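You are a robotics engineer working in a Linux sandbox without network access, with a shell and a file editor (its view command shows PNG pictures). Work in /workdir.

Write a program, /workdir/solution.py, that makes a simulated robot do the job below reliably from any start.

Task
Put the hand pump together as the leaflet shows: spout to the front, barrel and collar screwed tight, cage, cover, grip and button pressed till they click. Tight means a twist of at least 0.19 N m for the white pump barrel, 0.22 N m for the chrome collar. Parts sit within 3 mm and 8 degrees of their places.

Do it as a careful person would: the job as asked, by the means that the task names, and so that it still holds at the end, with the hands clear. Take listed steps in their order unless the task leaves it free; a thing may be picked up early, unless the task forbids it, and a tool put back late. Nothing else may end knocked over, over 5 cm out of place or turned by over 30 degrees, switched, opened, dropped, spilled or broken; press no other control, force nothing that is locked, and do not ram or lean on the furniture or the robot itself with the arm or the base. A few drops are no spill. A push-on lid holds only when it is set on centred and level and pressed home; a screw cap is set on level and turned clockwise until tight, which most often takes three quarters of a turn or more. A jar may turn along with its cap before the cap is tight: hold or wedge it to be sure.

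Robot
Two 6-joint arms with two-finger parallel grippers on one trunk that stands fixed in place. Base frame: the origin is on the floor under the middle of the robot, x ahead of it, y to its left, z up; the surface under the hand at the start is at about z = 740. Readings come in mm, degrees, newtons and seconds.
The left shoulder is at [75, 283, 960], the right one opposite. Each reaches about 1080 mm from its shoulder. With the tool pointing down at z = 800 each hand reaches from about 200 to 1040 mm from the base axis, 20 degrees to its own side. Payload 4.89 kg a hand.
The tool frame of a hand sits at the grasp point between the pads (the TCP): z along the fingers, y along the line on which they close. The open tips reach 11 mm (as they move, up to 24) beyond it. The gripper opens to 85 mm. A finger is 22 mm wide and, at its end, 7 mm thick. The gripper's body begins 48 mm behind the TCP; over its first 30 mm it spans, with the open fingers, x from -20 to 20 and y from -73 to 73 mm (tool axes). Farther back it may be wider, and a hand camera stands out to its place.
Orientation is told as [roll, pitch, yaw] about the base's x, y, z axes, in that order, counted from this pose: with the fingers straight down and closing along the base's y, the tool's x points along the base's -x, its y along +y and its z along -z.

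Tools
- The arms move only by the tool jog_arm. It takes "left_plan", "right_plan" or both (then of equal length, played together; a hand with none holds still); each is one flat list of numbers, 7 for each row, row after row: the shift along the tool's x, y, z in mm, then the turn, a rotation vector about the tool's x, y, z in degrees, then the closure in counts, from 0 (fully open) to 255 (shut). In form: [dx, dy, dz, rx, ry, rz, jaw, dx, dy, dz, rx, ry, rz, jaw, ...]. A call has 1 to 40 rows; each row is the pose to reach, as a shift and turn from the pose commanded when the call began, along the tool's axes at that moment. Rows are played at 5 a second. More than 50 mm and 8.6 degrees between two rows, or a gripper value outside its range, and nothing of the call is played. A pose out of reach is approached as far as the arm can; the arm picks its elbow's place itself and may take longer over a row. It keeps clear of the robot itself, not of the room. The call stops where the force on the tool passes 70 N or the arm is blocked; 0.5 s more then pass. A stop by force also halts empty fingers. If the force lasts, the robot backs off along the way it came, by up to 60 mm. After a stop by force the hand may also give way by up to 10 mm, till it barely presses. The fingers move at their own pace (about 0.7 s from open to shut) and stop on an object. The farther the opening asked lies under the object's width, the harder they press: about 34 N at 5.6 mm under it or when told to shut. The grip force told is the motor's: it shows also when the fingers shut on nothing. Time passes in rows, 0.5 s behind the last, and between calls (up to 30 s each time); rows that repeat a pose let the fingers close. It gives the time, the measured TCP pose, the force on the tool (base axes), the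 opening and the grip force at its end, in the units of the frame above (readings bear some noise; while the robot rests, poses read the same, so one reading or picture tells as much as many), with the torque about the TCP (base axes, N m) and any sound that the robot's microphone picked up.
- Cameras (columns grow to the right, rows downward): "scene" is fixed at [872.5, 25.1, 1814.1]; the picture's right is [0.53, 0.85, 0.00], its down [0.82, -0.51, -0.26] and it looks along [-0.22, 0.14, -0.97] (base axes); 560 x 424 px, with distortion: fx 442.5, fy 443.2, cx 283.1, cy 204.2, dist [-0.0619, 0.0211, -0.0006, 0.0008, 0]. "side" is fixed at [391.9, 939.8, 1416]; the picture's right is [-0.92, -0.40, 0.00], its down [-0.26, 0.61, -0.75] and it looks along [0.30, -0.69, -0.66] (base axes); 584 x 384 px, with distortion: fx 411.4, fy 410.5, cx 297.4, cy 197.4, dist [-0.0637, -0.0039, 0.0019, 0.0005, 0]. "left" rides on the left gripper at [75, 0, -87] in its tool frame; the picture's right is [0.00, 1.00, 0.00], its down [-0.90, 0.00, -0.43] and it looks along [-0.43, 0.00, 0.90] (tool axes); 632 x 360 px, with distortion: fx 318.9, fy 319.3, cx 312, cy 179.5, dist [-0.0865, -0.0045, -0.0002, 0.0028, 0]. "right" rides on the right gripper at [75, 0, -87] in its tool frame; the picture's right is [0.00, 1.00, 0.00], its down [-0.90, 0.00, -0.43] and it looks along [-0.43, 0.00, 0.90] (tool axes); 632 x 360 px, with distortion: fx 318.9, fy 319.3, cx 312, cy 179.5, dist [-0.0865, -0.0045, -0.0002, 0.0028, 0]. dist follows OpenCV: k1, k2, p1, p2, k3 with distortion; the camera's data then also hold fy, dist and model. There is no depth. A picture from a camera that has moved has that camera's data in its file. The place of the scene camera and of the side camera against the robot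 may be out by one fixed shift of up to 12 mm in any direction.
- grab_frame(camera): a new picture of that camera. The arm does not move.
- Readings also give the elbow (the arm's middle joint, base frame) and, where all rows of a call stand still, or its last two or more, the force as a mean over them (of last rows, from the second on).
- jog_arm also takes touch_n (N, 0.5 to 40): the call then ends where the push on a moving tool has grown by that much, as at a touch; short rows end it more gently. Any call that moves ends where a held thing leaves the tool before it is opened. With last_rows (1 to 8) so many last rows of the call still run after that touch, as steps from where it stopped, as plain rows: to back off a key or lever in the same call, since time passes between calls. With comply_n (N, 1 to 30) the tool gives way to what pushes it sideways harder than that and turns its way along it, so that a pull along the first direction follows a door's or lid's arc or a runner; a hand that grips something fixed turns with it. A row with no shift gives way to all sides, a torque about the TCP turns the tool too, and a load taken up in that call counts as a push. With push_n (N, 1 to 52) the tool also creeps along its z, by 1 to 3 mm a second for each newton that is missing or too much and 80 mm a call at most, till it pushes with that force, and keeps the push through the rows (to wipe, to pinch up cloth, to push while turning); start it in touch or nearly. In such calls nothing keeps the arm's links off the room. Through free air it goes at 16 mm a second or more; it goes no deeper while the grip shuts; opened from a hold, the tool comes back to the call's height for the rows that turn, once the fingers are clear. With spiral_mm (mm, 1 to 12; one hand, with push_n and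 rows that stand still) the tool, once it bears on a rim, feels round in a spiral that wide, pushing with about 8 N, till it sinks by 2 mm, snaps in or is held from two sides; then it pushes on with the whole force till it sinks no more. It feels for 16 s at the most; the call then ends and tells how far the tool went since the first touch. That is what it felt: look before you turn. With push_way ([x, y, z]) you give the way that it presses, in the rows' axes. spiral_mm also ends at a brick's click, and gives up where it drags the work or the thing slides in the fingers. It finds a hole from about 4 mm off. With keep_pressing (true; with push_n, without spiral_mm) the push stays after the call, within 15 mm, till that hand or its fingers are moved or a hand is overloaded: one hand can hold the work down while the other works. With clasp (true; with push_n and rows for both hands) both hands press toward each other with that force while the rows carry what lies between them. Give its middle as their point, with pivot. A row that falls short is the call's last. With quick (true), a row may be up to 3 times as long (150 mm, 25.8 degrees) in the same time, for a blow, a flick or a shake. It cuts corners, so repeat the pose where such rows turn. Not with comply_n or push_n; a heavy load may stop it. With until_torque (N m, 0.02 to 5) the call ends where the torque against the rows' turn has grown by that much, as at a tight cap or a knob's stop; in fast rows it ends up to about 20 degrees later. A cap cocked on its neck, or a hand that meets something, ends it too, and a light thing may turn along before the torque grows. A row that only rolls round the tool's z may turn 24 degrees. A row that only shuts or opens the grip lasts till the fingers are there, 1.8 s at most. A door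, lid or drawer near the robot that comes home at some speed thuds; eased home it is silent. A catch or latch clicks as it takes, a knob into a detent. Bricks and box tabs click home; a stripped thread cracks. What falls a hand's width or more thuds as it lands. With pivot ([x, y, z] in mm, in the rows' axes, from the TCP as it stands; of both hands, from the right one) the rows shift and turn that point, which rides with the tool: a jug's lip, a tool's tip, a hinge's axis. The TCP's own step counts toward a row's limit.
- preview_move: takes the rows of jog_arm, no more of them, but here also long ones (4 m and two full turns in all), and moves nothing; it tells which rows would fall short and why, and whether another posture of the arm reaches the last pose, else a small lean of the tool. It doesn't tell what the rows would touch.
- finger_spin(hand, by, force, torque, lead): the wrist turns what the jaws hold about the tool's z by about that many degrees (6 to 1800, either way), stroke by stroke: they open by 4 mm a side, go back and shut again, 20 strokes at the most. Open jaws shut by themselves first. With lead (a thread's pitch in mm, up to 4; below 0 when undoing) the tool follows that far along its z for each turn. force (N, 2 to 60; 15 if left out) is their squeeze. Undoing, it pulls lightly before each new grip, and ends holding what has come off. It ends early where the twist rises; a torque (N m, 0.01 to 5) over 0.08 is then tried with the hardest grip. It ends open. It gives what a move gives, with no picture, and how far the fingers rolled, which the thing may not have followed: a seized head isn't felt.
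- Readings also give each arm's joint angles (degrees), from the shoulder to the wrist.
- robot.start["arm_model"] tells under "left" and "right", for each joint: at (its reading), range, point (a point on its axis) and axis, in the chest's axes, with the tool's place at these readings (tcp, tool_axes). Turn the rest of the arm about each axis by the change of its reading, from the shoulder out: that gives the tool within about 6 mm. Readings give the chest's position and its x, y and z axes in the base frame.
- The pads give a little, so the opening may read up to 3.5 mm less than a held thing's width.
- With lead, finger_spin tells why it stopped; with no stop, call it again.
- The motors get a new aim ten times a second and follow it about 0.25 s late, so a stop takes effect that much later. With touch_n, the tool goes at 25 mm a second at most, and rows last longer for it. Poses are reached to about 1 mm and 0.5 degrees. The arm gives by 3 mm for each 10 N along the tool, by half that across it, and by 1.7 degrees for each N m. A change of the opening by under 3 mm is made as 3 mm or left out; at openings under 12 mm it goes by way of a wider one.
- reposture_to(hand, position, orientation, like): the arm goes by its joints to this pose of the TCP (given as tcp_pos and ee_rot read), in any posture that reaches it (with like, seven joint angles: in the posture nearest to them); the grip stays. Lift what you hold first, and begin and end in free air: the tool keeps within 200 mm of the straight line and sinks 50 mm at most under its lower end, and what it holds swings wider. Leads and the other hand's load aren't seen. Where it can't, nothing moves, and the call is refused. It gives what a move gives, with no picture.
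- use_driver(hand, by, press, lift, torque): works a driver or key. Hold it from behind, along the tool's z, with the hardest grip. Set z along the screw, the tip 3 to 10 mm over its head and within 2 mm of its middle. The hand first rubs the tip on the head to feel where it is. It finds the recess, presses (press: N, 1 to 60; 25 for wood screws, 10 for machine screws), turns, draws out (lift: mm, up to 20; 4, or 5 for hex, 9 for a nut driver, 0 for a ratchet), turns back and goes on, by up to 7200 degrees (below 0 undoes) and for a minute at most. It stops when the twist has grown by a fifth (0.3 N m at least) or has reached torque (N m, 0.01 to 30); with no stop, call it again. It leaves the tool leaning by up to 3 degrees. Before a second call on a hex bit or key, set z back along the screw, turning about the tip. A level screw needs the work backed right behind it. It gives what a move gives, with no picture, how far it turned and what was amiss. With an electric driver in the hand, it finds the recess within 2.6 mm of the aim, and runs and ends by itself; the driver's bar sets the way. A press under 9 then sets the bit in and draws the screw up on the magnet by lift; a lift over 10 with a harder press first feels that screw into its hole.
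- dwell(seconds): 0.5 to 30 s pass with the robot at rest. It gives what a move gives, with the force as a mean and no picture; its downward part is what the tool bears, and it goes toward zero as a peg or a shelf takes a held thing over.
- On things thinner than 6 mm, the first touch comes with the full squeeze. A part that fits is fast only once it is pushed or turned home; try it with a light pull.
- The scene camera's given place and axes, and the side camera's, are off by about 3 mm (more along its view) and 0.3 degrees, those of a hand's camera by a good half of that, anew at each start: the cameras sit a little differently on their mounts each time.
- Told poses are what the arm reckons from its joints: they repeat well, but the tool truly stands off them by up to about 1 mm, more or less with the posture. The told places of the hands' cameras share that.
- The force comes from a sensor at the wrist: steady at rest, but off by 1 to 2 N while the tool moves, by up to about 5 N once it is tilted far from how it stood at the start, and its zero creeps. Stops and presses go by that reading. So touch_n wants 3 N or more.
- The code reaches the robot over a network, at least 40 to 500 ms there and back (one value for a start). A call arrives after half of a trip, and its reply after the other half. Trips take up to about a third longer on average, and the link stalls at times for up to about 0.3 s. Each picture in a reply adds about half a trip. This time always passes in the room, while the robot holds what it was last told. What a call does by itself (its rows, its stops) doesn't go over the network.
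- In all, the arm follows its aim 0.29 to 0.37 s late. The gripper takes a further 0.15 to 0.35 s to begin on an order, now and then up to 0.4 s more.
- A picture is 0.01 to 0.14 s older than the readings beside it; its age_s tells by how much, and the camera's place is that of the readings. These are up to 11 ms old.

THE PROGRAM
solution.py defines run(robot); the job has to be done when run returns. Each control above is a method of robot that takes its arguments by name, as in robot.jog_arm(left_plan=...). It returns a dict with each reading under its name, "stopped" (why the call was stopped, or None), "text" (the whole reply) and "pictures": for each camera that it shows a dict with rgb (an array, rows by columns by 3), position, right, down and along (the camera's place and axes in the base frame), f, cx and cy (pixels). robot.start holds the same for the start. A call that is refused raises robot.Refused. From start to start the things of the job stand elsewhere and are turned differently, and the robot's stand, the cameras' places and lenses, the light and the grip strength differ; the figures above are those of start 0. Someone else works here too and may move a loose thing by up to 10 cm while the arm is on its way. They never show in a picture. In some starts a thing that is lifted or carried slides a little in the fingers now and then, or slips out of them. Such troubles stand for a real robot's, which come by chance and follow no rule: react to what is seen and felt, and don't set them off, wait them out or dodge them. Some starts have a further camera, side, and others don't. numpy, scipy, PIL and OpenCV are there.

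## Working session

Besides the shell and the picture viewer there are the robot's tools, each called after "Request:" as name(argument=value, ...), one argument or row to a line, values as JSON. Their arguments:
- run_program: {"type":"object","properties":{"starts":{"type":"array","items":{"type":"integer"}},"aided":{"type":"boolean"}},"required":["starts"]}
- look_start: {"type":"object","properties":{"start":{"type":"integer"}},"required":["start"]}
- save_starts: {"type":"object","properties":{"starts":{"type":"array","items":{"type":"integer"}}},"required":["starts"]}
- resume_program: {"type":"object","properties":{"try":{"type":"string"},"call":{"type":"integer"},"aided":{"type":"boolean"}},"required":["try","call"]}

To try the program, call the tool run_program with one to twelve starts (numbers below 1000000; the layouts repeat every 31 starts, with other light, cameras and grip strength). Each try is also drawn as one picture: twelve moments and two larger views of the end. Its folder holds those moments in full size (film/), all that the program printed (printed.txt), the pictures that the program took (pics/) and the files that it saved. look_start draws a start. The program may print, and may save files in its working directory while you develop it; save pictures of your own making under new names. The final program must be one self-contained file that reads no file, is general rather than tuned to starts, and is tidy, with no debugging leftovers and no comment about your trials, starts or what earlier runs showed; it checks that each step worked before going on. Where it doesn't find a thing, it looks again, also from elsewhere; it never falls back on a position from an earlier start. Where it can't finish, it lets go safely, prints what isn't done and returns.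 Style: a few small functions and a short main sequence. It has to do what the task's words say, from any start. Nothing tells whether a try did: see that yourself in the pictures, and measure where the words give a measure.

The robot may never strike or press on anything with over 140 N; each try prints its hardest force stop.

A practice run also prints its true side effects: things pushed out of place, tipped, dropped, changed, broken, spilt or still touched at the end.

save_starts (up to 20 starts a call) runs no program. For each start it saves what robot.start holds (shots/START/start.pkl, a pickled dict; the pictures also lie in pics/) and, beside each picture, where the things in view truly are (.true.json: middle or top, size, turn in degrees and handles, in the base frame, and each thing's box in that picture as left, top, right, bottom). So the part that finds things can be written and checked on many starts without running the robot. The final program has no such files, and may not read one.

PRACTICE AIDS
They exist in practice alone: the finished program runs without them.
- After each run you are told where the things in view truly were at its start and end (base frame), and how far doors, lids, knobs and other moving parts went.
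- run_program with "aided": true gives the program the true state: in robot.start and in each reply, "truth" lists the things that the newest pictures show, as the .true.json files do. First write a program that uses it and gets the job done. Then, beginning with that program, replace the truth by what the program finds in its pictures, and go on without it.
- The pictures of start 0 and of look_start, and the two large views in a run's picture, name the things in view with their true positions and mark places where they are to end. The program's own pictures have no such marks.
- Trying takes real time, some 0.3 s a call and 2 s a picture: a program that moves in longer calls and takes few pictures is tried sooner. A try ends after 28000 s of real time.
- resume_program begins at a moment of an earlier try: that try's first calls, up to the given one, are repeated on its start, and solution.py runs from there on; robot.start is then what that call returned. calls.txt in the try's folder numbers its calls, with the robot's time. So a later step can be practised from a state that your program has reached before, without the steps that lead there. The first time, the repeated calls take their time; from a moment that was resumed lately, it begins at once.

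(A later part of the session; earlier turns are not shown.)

View /workdir/pics/scenes0.png

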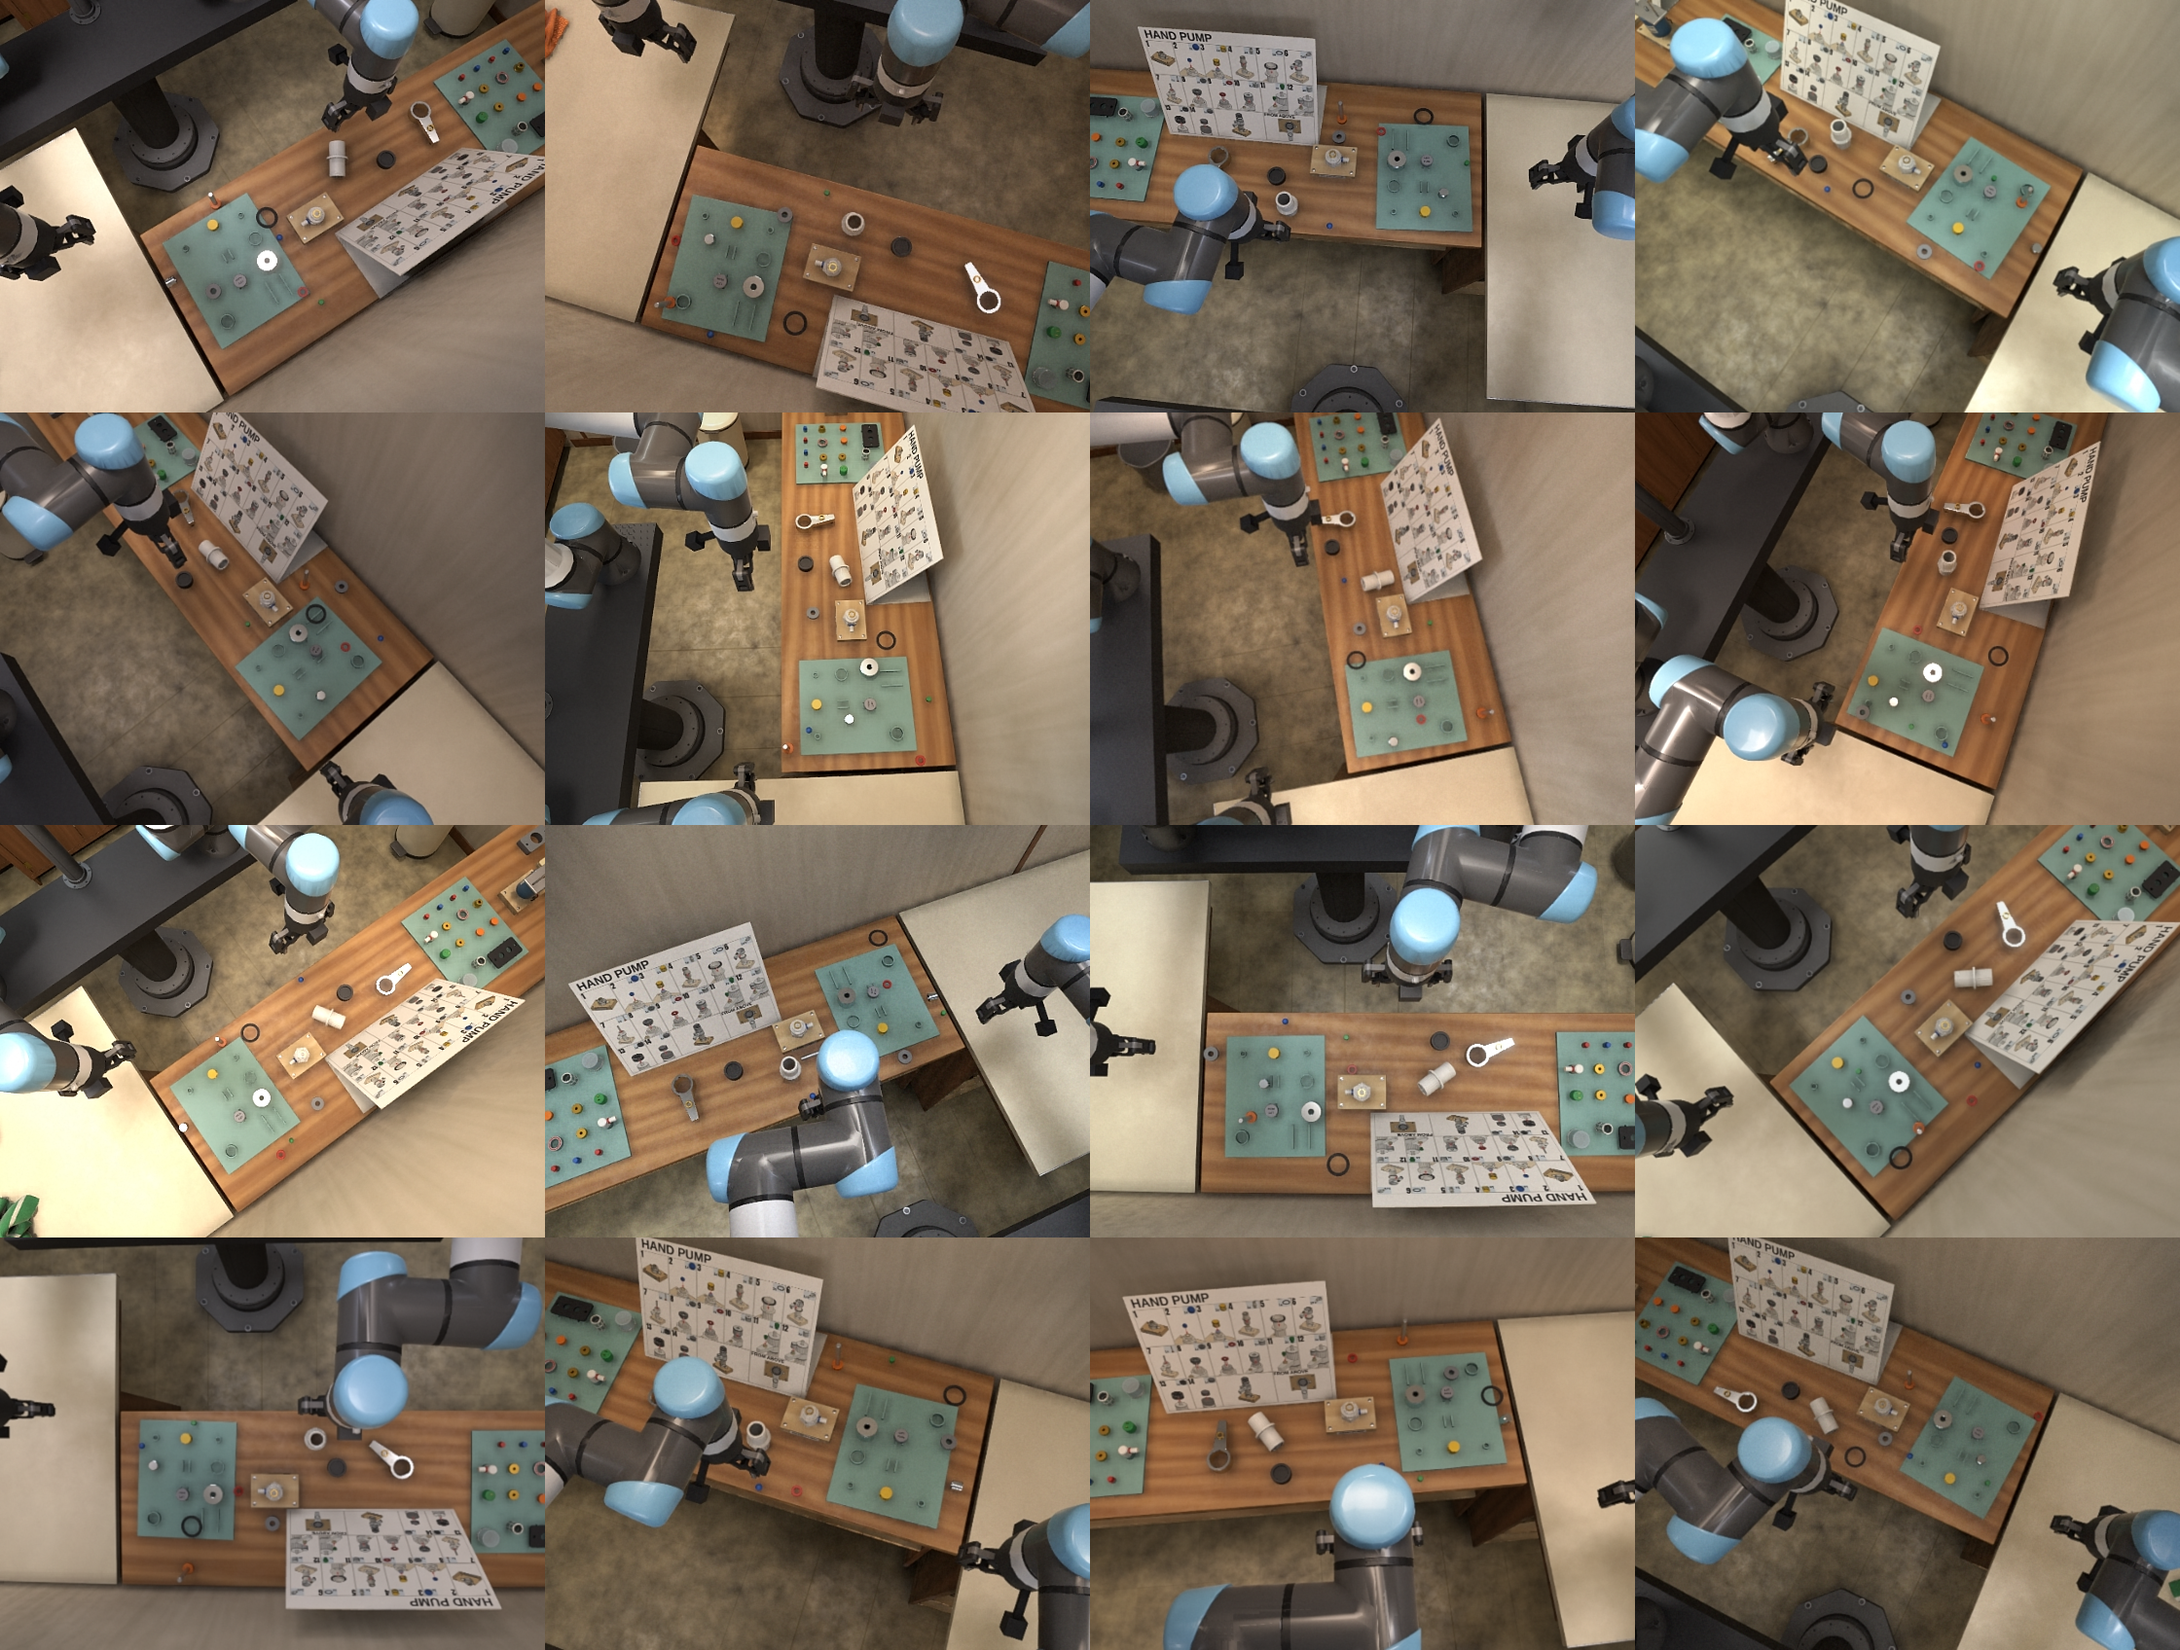

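View /workdir/pics/scenes1.png

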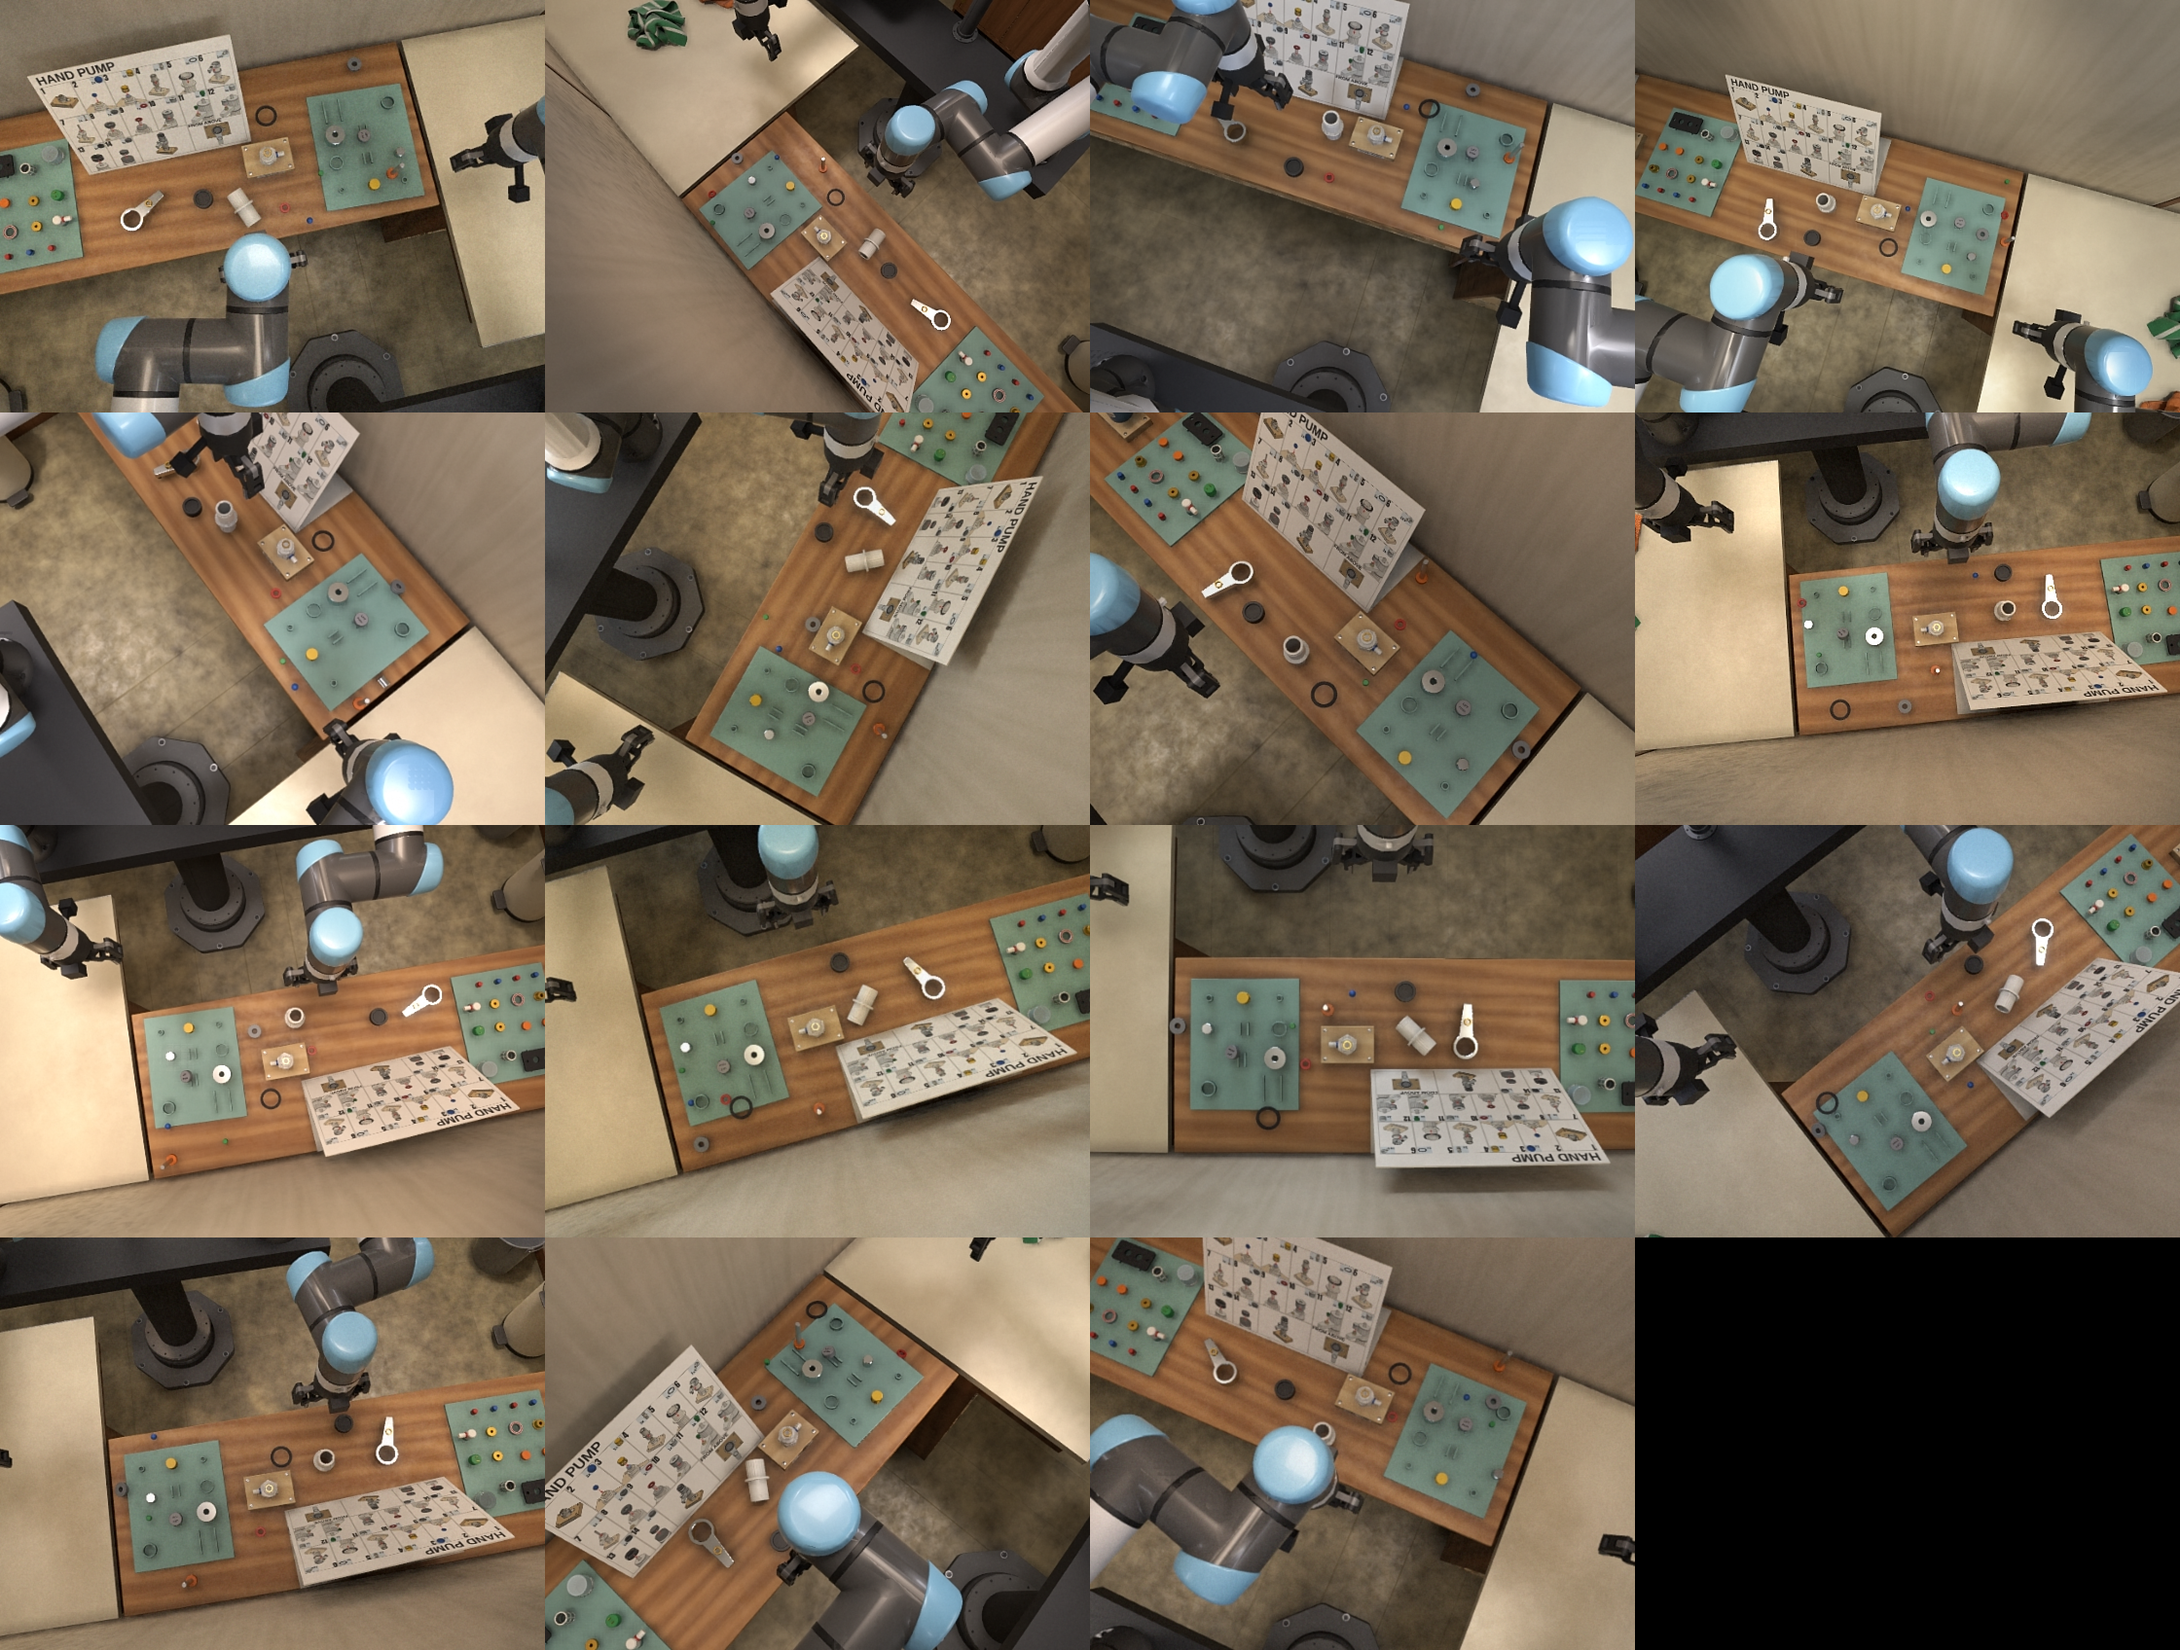

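```bash
cd /workdir; python3 - <<'E'
import json,pickle,glob
for s in range(31):
    T={}
    for f in glob.glob(f'shots/{s}/pics/*.true.json'):
        for t in json.load(open(f))['things']:
            T[t['name']]=t
    if s<4:
        print('---',s)
        for n,t in sorted(T.items()):
            print(f"{n:24s}",t['centre'],t['size'],'yaw',t['yaw'],'tilt',t['tilt'],t['foot_top_z'],{k:v for k,v in t.items() if k not in('name','centre','size','yaw','tilt','foot_top_z','box')})
    else:
        print(s,len(T),sorted(set(T)-{'blue valve ball','black gasket','chrome spout','green outlet valve','orange plunger','grey guide bush','red rod seal','yellow ball cage','white pump barrel','chrome valve cover','chrome collar','black ribbed grip','grey grip button','hand pump leaflet','small draining board'}))
E
```

```text
--- 0
black gasket             [678.0, 129.0, 748.0] [56.0, 56.0, 4.0] yaw -75.0 tilt 13 [738.0, 758.0] {}
black ribbed grip        [712.0, 475.0, 750.0] [47.0, 47.0, 20.0] yaw 137.0 tilt 0 [740.0, 760.0] {}
blue valve ball          [738.0, 129.0, 748.0] [16.0, 16.0, 16.0] yaw 131.0 tilt 169 [738.0, 758.0] {}
chrome collar            [774.0, 70.0, 765.0] [48.0, 48.0, 34.0] yaw -90.0 tilt 0 [748.0, 782.0] {}
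chrome spout             [685.0, 623.0, 758.0] [56.0, 125.0, 36.0] yaw 79.0 tilt 0 [740.0, 776.0] {}
chrome valve cover       [691.0, -155.0, 752.0] [24.0, 24.0, 23.0] yaw -5.0 tilt 89 [737.0, 767.0] {}
green outlet valve       [925.0, 129.0, 749.0] [13.0, 13.0, 18.0] yaw 128.0 tilt 0 [740.0, 758.0] {}
grey grip button         [779.0, -10.0, 763.0] [32.0, 32.0, 14.0] yaw -90.0 tilt 0 [756.0, 770.0] {}
grey guide bush          [766.0, -77.0, 756.0] [37.0, 37.0, 16.0] yaw -173.0 tilt 0 [748.0, 764.0] {}
hand pump leaflet        [893.0, 464.0, 873.0] [420.0, 193.0, 265.0] yaw -89.0 tilt 0 [740.0, 1005.0] {}
orange plunger           [578.0, 36.0, 789.0] [27.0, 27.0, 98.0] yaw -95.0 tilt 0 [740.0, 838.0] {}
red rod seal             [881.0, 105.0, 750.0] [25.0, 25.0, 5.0] yaw 71.0 tilt 0 [748.0, 753.0] {}
small draining board     [744.0, -5.0, 750.0] [250.0, 300.0, 20.0] yaw -90.0 tilt 0 [740.0, 760.0] {}
white pump barrel        [647.0, 361.0, 767.0] [54.0, 54.0, 90.0] yaw -32.0 tilt 99 [733.0, 800.0] {}
yellow ball cage         [626.0, 3.0, 759.0] [26.0, 26.0, 22.0] yaw 95.0 tilt 0 [748.0, 770.0] {}
--- 1
black gasket             [941.0, 131.0, 742.0] [56.0, 56.0, 4.0] yaw 91.0 tilt 0 [740.0, 744.0] {}
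black ribbed grip        [705.0, 325.0, 750.0] [47.0, 47.0, 20.0] yaw -136.0 tilt 0 [740.0, 760.0] {}
blue valve ball          [1018.0, -51.0, 748.0] [16.0, 16.0, 16.0] yaw 27.0 tilt 0 [740.0, 756.0] {}
chrome collar            [884.0, 19.0, 765.0] [48.0, 48.0, 34.0] yaw -87.0 tilt 0 [748.0, 782.0] {}
chrome spout             [748.0, 523.0, 758.0] [56.0, 125.0, 36.0] yaw -47.0 tilt 0 [740.0, 776.0] {}
chrome valve cover       [808.0, -113.0, 759.0] [24.0, 24.0, 23.0] yaw 91.0 tilt 0 [748.0, 771.0] {}
green outlet valve       [627.0, 122.0, 749.0] [13.0, 13.0, 18.0] yaw 43.0 tilt 0 [740.0, 758.0] {}
grey grip button         [894.0, -61.0, 763.0] [32.0, 32.0, 14.0] yaw -87.0 tilt 0 [756.0, 770.0] {}
grey guide bush          [706.0, 40.0, 756.0] [37.0, 37.0, 16.0] yaw -61.0 tilt 0 [748.0, 764.0] {}
orange plunger           [973.0, -161.0, 797.0] [27.0, 27.0, 98.0] yaw 11.0 tilt 0 [748.0, 846.0] {}
red rod seal             [833.0, -195.0, 747.0] [25.0, 25.0, 5.0] yaw 96.0 tilt 21 [740.0, 754.0] {}
white pump barrel        [686.0, 200.0, 785.0] [54.0, 54.0, 90.0] yaw -91.0 tilt 0 [740.0, 830.0] {}
yellow ball cage         [754.0, -63.0, 759.0] [26.0, 26.0, 22.0] yaw -87.0 tilt 0 [748.0, 770.0] {}
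--- 2
black gasket             [951.0, -156.0, 746.0] [56.0, 56.0, 4.0] yaw -116.0 tilt 9 [738.0, 754.0] {}
black ribbed grip        [741.0, 229.0, 750.0] [47.0, 47.0, 20.0] yaw -179.0 tilt 0 [740.0, 760.0] {}
blue valve ball          [618.0, 74.0, 748.0] [16.0, 16.0, 16.0] yaw -35.0 tilt 0 [740.0, 756.0] {}
chrome collar            [802.0, -87.0, 765.0] [48.0, 48.0, 34.0] yaw -87.0 tilt 0 [748.0, 782.0] {}
chrome spout             [747.0, 398.0, 758.0] [56.0, 125.0, 36.0] yaw -102.0 tilt 0 [740.0, 776.0] {}
chrome valve cover       [725.0, -213.0, 759.0] [24.0, 24.0, 23.0] yaw -163.0 tilt 0 [748.0, 771.0] {}
green outlet valve       [815.0, -274.0, 757.0] [13.0, 13.0, 18.0] yaw 136.0 tilt 0 [748.0, 766.0] {}
grey grip button         [811.0, -166.0, 763.0] [32.0, 32.0, 14.0] yaw -87.0 tilt 0 [756.0, 770.0] {}
grey guide bush          [866.0, 73.0, 748.0] [37.0, 37.0, 16.0] yaw -72.0 tilt 0 [740.0, 756.0] {}
orange plunger           [924.0, 71.0, 789.0] [27.0, 27.0, 98.0] yaw 155.0 tilt 0 [740.0, 838.0] {}
red rod seal             [893.0, -41.0, 750.0] [25.0, 25.0, 5.0] yaw 83.0 tilt 0 [748.0, 753.0] {}
small draining board     [776.0, -163.0, 750.0] [250.0, 300.0, 20.0] yaw -87.0 tilt 0 [740.0, 760.0] {}
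white pump barrel        [656.0, 183.0, 785.0] [54.0, 54.0, 90.0] yaw -120.0 tilt 0 [740.0, 830.0] {}
yellow ball cage         [671.0, -168.0, 759.0] [26.0, 26.0, 22.0] yaw -87.0 tilt 0 [748.0, 770.0] {}
--- 3
black gasket             [740.0, 249.0, 742.0] [56.0, 56.0, 4.0] yaw 96.0 tilt 0 [740.0, 744.0] {}
black ribbed grip        [733.0, 387.0, 750.0] [47.0, 47.0, 20.0] yaw -83.0 tilt 0 [740.0, 760.0] {}
blue valve ball          [688.0, 325.0, 748.0] [16.0, 16.0, 16.0] yaw -30.0 tilt 0 [740.0, 756.0] {}
chrome collar            [895.0, 44.0, 765.0] [48.0, 48.0, 34.0] yaw -94.0 tilt 0 [748.0, 782.0] {}
chrome spout             [732.0, 482.0, 758.0] [56.0, 125.0, 36.0] yaw -104.0 tilt 0 [740.0, 776.0] {}
chrome valve cover       [826.0, -202.0, 751.0] [24.0, 24.0, 23.0] yaw 162.0 tilt 0 [740.0, 763.0] {}
green outlet valve       [935.0, -27.0, 757.0] [13.0, 13.0, 18.0] yaw -166.0 tilt 0 [748.0, 766.0] {}
grey grip button         [894.0, -36.0, 763.0] [32.0, 32.0, 14.0] yaw -94.0 tilt 0 [756.0, 770.0] {}
grey guide bush          [677.0, 26.0, 748.0] [37.0, 37.0, 16.0] yaw -36.0 tilt 0 [740.0, 756.0] {}
orange plunger           [915.0, -118.0, 797.0] [27.0, 27.0, 98.0] yaw 53.0 tilt 0 [748.0, 846.0] {}
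red rod seal             [717.0, -104.0, 750.0] [25.0, 25.0, 5.0] yaw -172.0 tilt 0 [748.0, 753.0] {}
small draining board     [860.0, -29.0, 750.0] [250.0, 300.0, 20.0] yaw -94.0 tilt 0 [740.0, 760.0] {}
white pump barrel        [824.0, 370.0, 785.0] [54.0, 54.0, 90.0] yaw -92.0 tilt 0 [740.0, 830.0] {}
yellow ball cage         [769.0, -15.0, 759.0] [26.0, 26.0, 22.0] yaw -67.0 tilt 0 [748.0, 770.0] {}
4 15 []
5 14 []
6 13 []
7 15 []
8 15 []
9 14 []
10 14 []
11 15 []
12 15 []
13 14 []
14 13 []
15 14 []
16 14 []
17 15 []
18 16 ['white hose elbow']
19 14 []
20 15 []
21 16 ['white hose elbow']
22 13 []
23 15 []
24 15 []
25 15 []
26 14 []
27 14 []
28 15 []
29 14 []
30 13 []
```

```bash
mkdir -p /workdir/dev; cd /workdir; cat > dev/base0.py <<'E'
import numpy as np, cv2, pickle
from scipy.spatial.transform import Rotation as Rot
R0 = np.diag([-1.0, 1.0, -1.0])
def rot_of(rpy): return Rot.from_euler('xyz', rpy, degrees=True).as_matrix() @ R0
def rpy_of(R): return Rot.from_matrix(R @ R0).as_euler('xyz', degrees=True)
class Arm:
    def __init__(s, robot, side):
        s.robot, s.side, s.jaw = robot, side, 0
        s.take(robot.start)
    def take(s, r):
        s.r = r
        s.p = np.array(r[s.side + '_tcp_pos'], float); s.R = rot_of(r[s.side + '_ee_rot'])
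        return r
    def rows(s, p, R, jaw, step=45, turn=8):
        d = s.R.T @ (np.array(p, float) - s.p); w = Rot.from_matrix(s.R.T @ R).as_rotvec(degrees=True)
        n = max(1, int(np.ceil(max(np.linalg.norm(d) / step, np.linalg.norm(w) / turn))))
        return [[*(d * k / n), *(w * k / n), jaw] for k in range(1, n + 1)]
    def jog(s, rows, **kw):
        return s.take(s.robot.jog_arm(**{s.side + '_plan': [float(v) for r in rows for v in r]}, **kw))
    def go(s, p, R=None, jaw=None, step=45, turn=8, **kw):
        if jaw is not None: s.jaw = jaw
        R = s.R if R is None else R
        rows = s.rows(p, R, s.jaw, step, turn)
        while len(rows) > 40:
            s.jog(rows[:40], **kw); rows = s.rows(p, R, s.jaw, step, turn)
        return s.jog(rows, **kw)
    def cam_go(s, target, dist, R):
        c = np.array([75, 0, -87.]); a = np.array([-0.4303, 0, 0.9027])
        return s.go(np.array(target) - R @ (c + a * dist), R)
    def pic(s):
        return s.robot.grab_frame(camera=s.side)['pictures'][s.side]
E
cat dev/base0.py > solution.py; cat >> solution.py <<'E'
def run(robot):
    L = Arm(robot, 'left')
    print(robot.start.get('truth'))
    R = rot_of([0, -28, 0])
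    bot = np.array([797, 464, 740.]); top = np.array([975, 464, 1005.])
    r = L.go([650, 464, 1045], R)
    print(r['text']); print(r.keys(), r['pictures'].keys())
    for v in (0.78, 0.5, 0.22):
        for y in (604, 464, 324):
            t = bot + (top - bot) * v; t[1] = y
            t = t + (top - bot) * -0.10
            r = L.cam_go(t + [0,0,12], 175, R)
            p = L.pic()
            print(v, y, r['stopped'], L.p, r['t'])
    print(r['text'])
E
```

```text
(no output)
```

Request:
run_program(
  starts=[0],
  aided=true,
)

```text
start 0: the program ran to its end; ended at 26 s after 19 calls; force stops 0; side effects: none; picture: runs/003_start0/film.png
truly, at the start (base frame, mm): blue valve ball middle [738.0, 129.0, 748.0], turned 131.0 degrees; black gasket middle [678.0, 129.0, 748.0], turned -75.0 degrees; chrome spout middle [685.0, 623.0, 758.0], turned 79.0 degrees; green outlet valve middle [925.0, 129.0, 749.0], turned 128.0 degrees; orange plunger middle [578.0, 36.0, 789.0], turned -95.0 degrees; grey guide bush middle [766.0, -77.0, 756.0], turned -173.0 degrees; red rod seal middle [881.0, 105.0, 750.0], turned 71.0 degrees; yellow ball cage middle [626.0, 3.0, 759.0], turned 95.0 degrees; white pump barrel middle [647.0, 361.0, 767.0], turned -32.0 degrees; chrome valve cover middle [691.0, -155.0, 752.0], turned -5.0 degrees; chrome collar middle [774.0, 70.0, 765.0], turned -90.0 degrees; black ribbed grip middle [712.0, 475.0, 750.0], turned 137.0 degrees; grey grip button middle [779.0, -10.0, 763.0], turned -90.0 degrees; hand pump leaflet middle [893.0, 464.0, 873.0], turned -89.0 degrees; small draining board middle [744.0, -5.0, 750.0], turned -90.0 degrees
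truly, at the end (base frame, mm): blue valve ball middle [738.0, 129.0, 748.0], turned 131.0 degrees; black gasket middle [678.0, 129.0, 748.0], turned -75.0 degrees; chrome spout middle [685.0, 623.0, 758.0], turned 79.0 degrees; green outlet valve middle [925.0, 129.0, 749.0], turned 128.0 degrees; orange plunger middle [578.0, 36.0, 789.0], turned -95.0 degrees; grey guide bush middle [766.0, -77.0, 756.0], turned -173.0 degrees; red rod seal middle [881.0, 105.0, 750.0], turned 71.0 degrees; yellow ball cage middle [626.0, 3.0, 759.0], turned 95.0 degrees; white pump barrel middle [647.0, 361.0, 767.0], turned -32.0 degrees; chrome valve cover middle [691.0, -155.0, 752.0], turned -5.0 degrees; chrome collar middle [774.0, 70.0, 765.0], turned -90.0 degrees; black ribbed grip middle [712.0, 475.0, 750.0], turned 137.0 degrees; grey grip button middle [779.0, -10.0, 763.0], turned -90.0 degrees; hand pump leaflet middle [893.0, 464.0, 873.0], turned -89.0 degrees; small draining board middle [744.0, -5.0, 750.0], turned -90.0 degrees; green pressure sensor middle [754.0, 760.0, 762.0], turned -90.0 degrees
': -89.0, 'tilt': 0, 'foot_top_z': [740.0, 1005.0]}, {'name': 'small draining board', 'centre': [744.0, -5.0, 750.0], 'size': [250.0, 300.0, 20.0], 'yaw': -90.0, 'tilt': 0, 'foot_top_z': [740.0, 760.0]}]
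t: 2.4
left_tcp_pos: [650.6, 463.3, 1045.1]
left_ee_rot: [0.3, -27.8, -0.4]
left_contact_force: [-2.1, -0.5, -0.2]
left_ft_torque: [0.06, -0.31, 0.04]
left_grip_width: 85.3
left_grasp_force: 0.0
left_joint angles: [-21.4, 2.3, 0.0, 113.3, 141.9, 80.3, -19.4]
left_elbow: [78.8, 420.0, 1385.2]
right_tcp_pos: [615.8, -229.6, 1097.4]
right_ee_rot: [0.0, 0.0, 0.0]
right_contact_force: [0.4, 0.3, 0.1]
right_ft_torque: [-0.04, 0.04, 0.02]
right_grip_width: 85.3
right_grasp_force: 0.1
right_joint angles: [5.7, 11.1, 0.0, 84.5, 95.5, 90.0, 5.7]
right_elbow: [139.9, -404.9, 1377.2]
left joints allow a turn about the tool's z of: [150.0, -190.0]
chest position: [-0.2, 0.1, 960.1]
chest axes: [[1.0, 0.0, 0.0], [0.0, 1.0, 0.0], [0.0, 0.0, 1.0]]
dict_keys(['stopped', 'text', 't', 'left_tcp_pos', 'left_ee_rot', 'left_contact_force', 'left_ft_torque', 'left_grip_width', 'left_grasp_force', 'left_joint angles', 'left_elbow', 'right_tcp_pos', 'right_ee_rot', 'right_contact_force', 'right_ft_torque', 'right_grip_width', 'right_grasp_force', 'right_joint angles', 'right_elbow', "left joints allow a turn about the tool's z of", 'chest position', 'chest axes', 'truth', 'pictures']) dict_keys([])
0.78 604 None [882.9 605.7 995.8] 5.6
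0.78 464 None [885.3 464.2 993. ] 8.6
0.78 324 None [883.9 324.  994.7] 10.8
0.5 604 None [835.  605.2 920.5] 13.7
0.5 464 None [834.  463.1 919.7] 15.9
0.5 324 None [834.1 323.4 920.7] 18.1
0.22 604 None [784.2 605.3 845.5] 20.9
0.22 464 None [785.8 462.8 846.8] 23.1
0.22 324 None [784.4 324.1 846.2] 25.3
t: 25.3
left_tcp_pos: [784.4, 324.1, 846.2]
left_ee_rot: [0.2, -27.6, 0.0]
left_contact_force: [-1.7, -0.6, -0.1]
left_ft_torque: [0.06, -0.24, 0.05]
left_grip_width: 85.3
left_grasp_force: 0.0
left_joint angles: [-3.5, 36.2, 0.0, 101.2, 165.0, 88.6, -3.1]
left_elbow: [311.1, 428.1, 1303.1]
right_tcp_pos: [615.5, -229.9, 1097.3]
right_ee_rot: [0.0, 0.0, 0.0]
right_contact_force: [0.0, -0.2, -0.1]
right_ft_torque: [0.01, -0.02, 0.01]
right_grip_width: 85.3
right_grasp_force: 0.1
right_joint angles: [5.7, 11.0, 0.0, 84.5, 95.5, 90.0, 5.7]
right_elbow: [140.0, -405.3, 1377.3]
left joints allow a turn about the tool's z of: [170.0, -170.0]
chest position: [-0.2, 0.1, 960.1]
chest axes: [[1.0, -0.0001, -0.0001], [0.0001, 1.0, 0.0], [0.0001, 0.0, 1.0]]
```

```bash
cd /workdir; ls runs/003_start0 runs/003_start0/pics; cat runs/003_start0/calls.txt | cut -c1-200 | head -5; python3 -c "
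from PIL import Image
import glob
fs=sorted(glob.glob('runs/003_start0/pics/*left.png'))
print(fs)
fs=fs[-9:]
for r in range(3):
    W=Image.new('RGB',(632*3,360))
    for i in range(3):
        W.paste(Image.open(fs[r*3+i]).rotate(180),(i*632,0))
    W.save(f'pics/leaf{r}.png')
W=Image.new('RGB',(632*3,360*3))
for r in range(3): W.paste(Image.open(f'pics/leaf{r}.png'),(0,360*r))
W.save('pics/leaf.png')
"
```

```text
runs/003_start0:
calls.txt
film
film.png
pics
printed.txt
solution.py

runs/003_start0/pics:
000_left.json
000_left.png
000_right.json
000_right.png
000_scene.json
000_scene.png
000_side.json
000_side.png
004_left.json
004_left.png
006_left.json
006_left.png
009_left.json
009_left.png
011_left.json
011_left.png
014_left.json
014_left.png
016_left.json
016_left.png
018_left.json
018_left.png
021_left.json
021_left.png
023_left.json
023_left.png
1 2.4 s jog_arm
2 5.6 s jog_arm
3 5.9 s grab_frame
4 8.6 s jog_arm
5 8.9 s grab_frame
['runs/003_start0/pics/000_left.png', 'runs/003_start0/pics/004_left.png', 'runs/003_start0/pics/006_left.png', 'runs/003_start0/pics/009_left.png', 'runs/003_start0/pics/011_left.png', 'runs/003_start0/pics/014_left.png', 'runs/003_start0/pics/016_left.png', 'runs/003_start0/pics/018_left.png', 'runs/003_start0/pics/021_left.png', 'runs/003_start0/pics/023_left.png']
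```

View /workdir/pics/leaf.png

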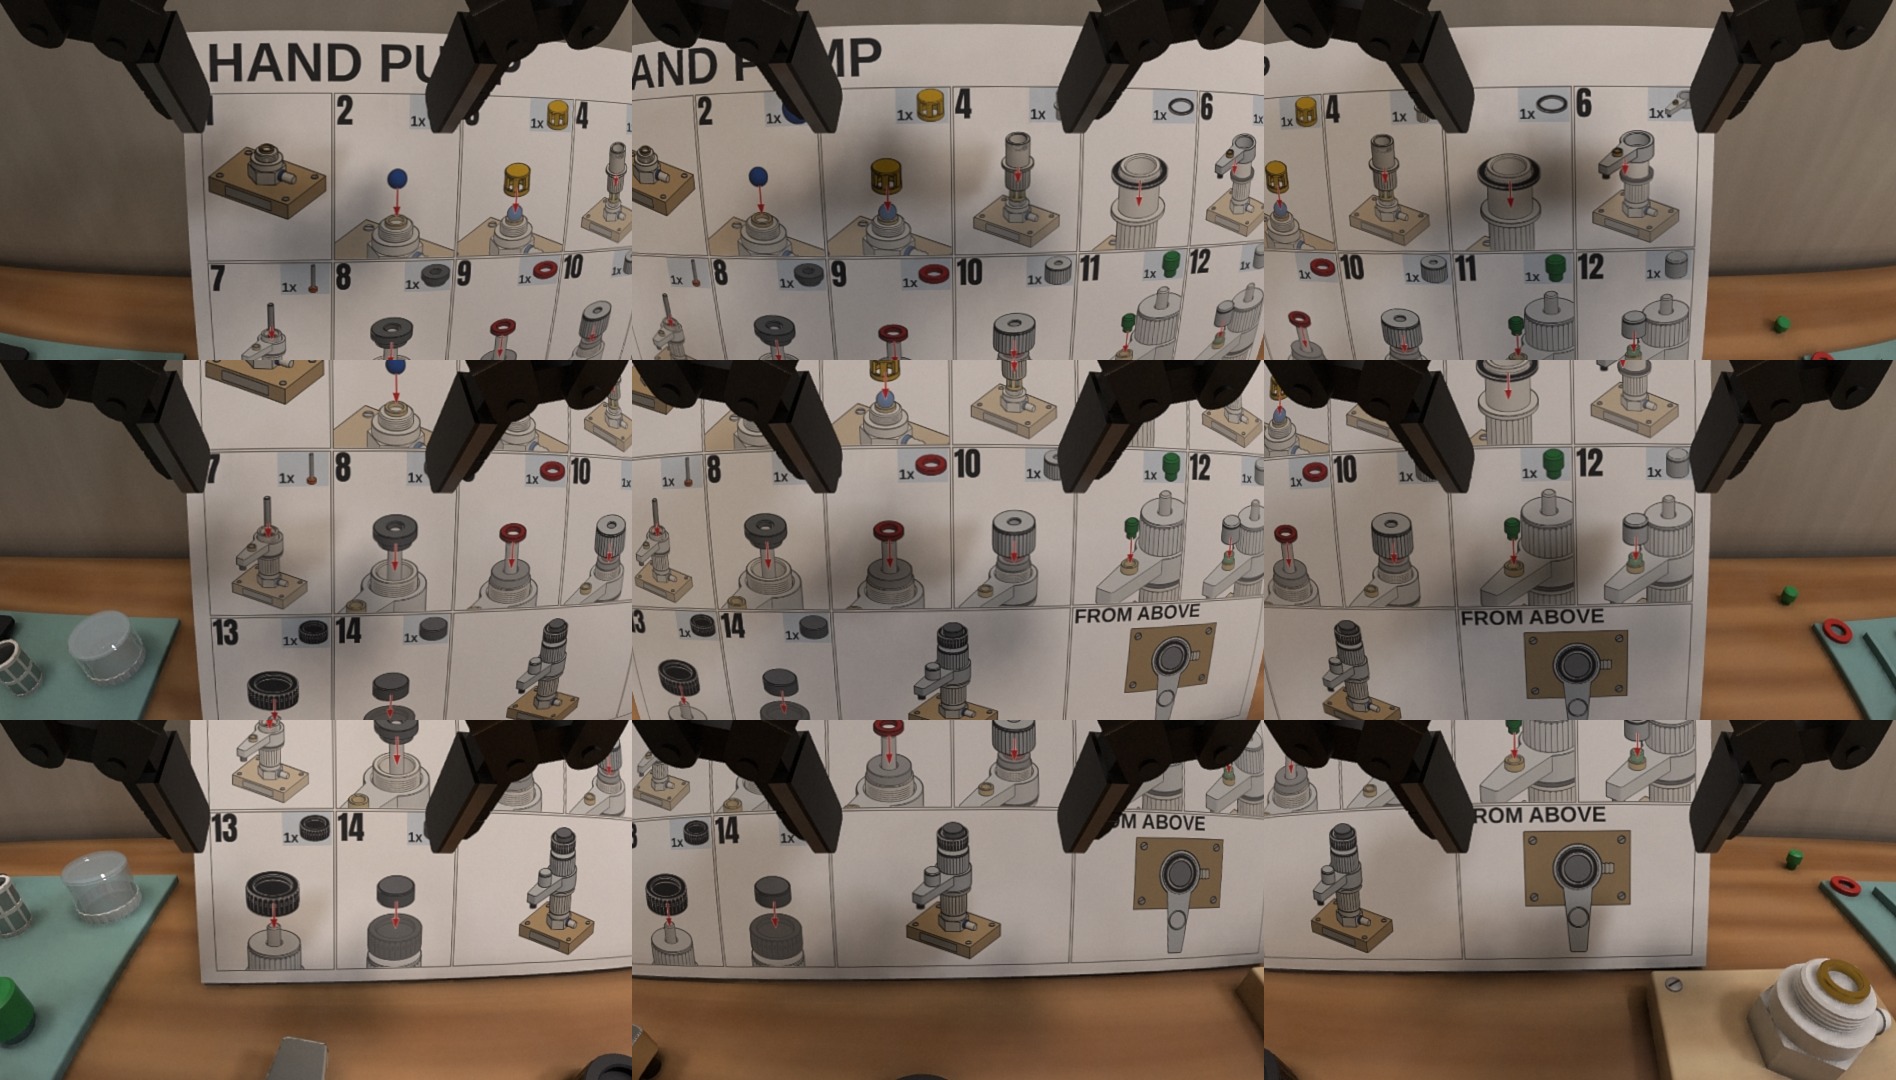

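```bash
cd /workdir
cat dev/base0.py > solution.py; cat >> solution.py <<'E'
def run(robot):
    L = Arm(robot, 'left'); Rr = Arm(robot, 'right')
    T = {t['name']: t for t in robot.start['truth']}
    out = {}
    Rr.go([500,-450,1100])
    items = [(n, np.array(t['centre']), t['foot_top_z'][1]) for n, t in T.items() if 'leaflet' not in n and 'board' not in n]
    items.append(('base', np.array([772, 240, 785.]), 800))
    items.sort(key=lambda a: -a[1][1])
    for n, c, top in items:
        for k, (pitch, dist) in enumerate([(10, 150), (-35, 140)]):
            R = rot_of([0, pitch, 0])
            L.go([L.p[0], L.p[1], max(L.p[2], 900)])
            cc = np.array([75, 0, -87.]); a = np.array([-0.4303, 0, 0.9027])
            p = c - R @ (cc + a * dist)
            if k == 0:
                p[0] = min(p[0], 700) if c[1] > 200 else p[0]
                p[2] = max(p[2], top + 25)
            L.go([p[0], p[1], 900], R)
            r = L.go(p, R)
            out[n, k] = L.pic()
            print(n, k, r['stopped'], L.p)
    L.go([L.p[0], L.p[1], 950])
    pickle.dump((T, out), open('parts.pkl', 'wb'))
E
```

```text
(no output)
```

Request:
run_program(
  starts=[0],
  aided=true,
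)

```text
start 0: the program ran to its end; ended at 164 s after 114 calls; force stops 0; side effects: none; picture: runs/004_start0/film.png
truly, at the start (base frame, mm): blue valve ball middle [738.0, 129.0, 748.0], turned 131.0 degrees; black gasket middle [678.0, 129.0, 748.0], turned -75.0 degrees; chrome spout middle [685.0, 623.0, 758.0], turned 79.0 degrees; green outlet valve middle [925.0, 129.0, 749.0], turned 128.0 degrees; orange plunger middle [578.0, 36.0, 789.0], turned -95.0 degrees; grey guide bush middle [766.0, -77.0, 756.0], turned -173.0 degrees; red rod seal middle [881.0, 105.0, 750.0], turned 71.0 degrees; yellow ball cage middle [626.0, 3.0, 759.0], turned 95.0 degrees; white pump barrel middle [647.0, 361.0, 767.0], turned -32.0 degrees; chrome valve cover middle [691.0, -155.0, 752.0], turned -5.0 degrees; chrome collar middle [774.0, 70.0, 765.0], turned -90.0 degrees; black ribbed grip middle [712.0, 475.0, 750.0], turned 137.0 degrees; grey grip button middle [779.0, -10.0, 763.0], turned -90.0 degrees; hand pump leaflet middle [893.0, 464.0, 873.0], turned -89.0 degrees; small draining board middle [744.0, -5.0, 750.0], turned -90.0 degrees
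truly, at the end (base frame, mm): blue valve ball middle [738.0, 129.0, 748.0], turned 131.0 degrees; black gasket middle [678.0, 129.0, 748.0], turned -75.0 degrees; chrome spout middle [685.0, 623.0, 758.0], turned 79.0 degrees; green outlet valve middle [925.0, 129.0, 749.0], turned 128.0 degrees; orange plunger middle [578.0, 36.0, 789.0], turned -95.0 degrees; grey guide bush middle [766.0, -77.0, 756.0], turned -173.0 degrees; red rod seal middle [881.0, 105.0, 750.0], turned 71.0 degrees; yellow ball cage middle [626.0, 3.0, 759.0], turned 95.0 degrees; white pump barrel middle [647.0, 361.0, 767.0], turned -32.0 degrees; chrome valve cover middle [691.0, -155.0, 752.0], turned -5.0 degrees; chrome collar middle [749.0, 53.0, 765.0], turned -90.0 degrees; black ribbed grip middle [712.0, 475.0, 750.0], turned 137.0 degrees; grey grip button middle [779.0, -10.0, 763.0], turned -90.0 degrees; small draining board middle [744.0, -5.0, 750.0], turned -90.0 degrees
chrome spout 0 None [699.9 622.7 804.5]
chrome spout 1 None [674.1 622.2 798.3]
black ribbed grip 0 None [700.5 476.  795. ]
black ribbed grip 1 None [701.8 475.1 790.6]
white pump barrel 0 None [666.4 361.1 825.7]
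white pump barrel 1 None [636.8 360.8 807.6]
base 0 None [701.  239.6 831.9]
base 1 None [761.2 240.8 824.7]
blue valve ball 0 None [757.  129.8 793.3]
blue valve ball 1 None [727.6 129.3 788.4]
black gasket 0 None [697.4 128.4 793.3]
black gasket 1 None [667.9 128.7 787.5]
green outlet valve 0 None [904.6 129.8 891.2]
green outlet valve 1 None [914.5 129.1 789.9]
red rod seal 0 None [898.3 109.5 863.7]
red rod seal 1 None [870.4 104.6 790.5]
chrome collar 0 None [792.9  70.5 809.6]
chrome collar 1 None [763.9  70.2 805.5]
orange plunger 0 None [596.3  36.3 862.6]
orange plunger 1 None [567.5  36.3 829. ]
yellow ball cage 0 None [644.4   3.1 805.2]
yellow ball cage 1 None [615.1   2.9 809.1]
grey grip button 0 None [797.6  -9.6 809.5]
grey grip button 1 None [768.4 -10.  803.8]
grey guide bush 0 None [784.8 -76.9 802.7]
grey guide bush 1 None [755.4 -77.2 795.9]
chrome valve cover 0 None [ 709.5 -154.6  798.3]
chrome valve cover 1 None [ 680.8 -155.4  792.8]
```

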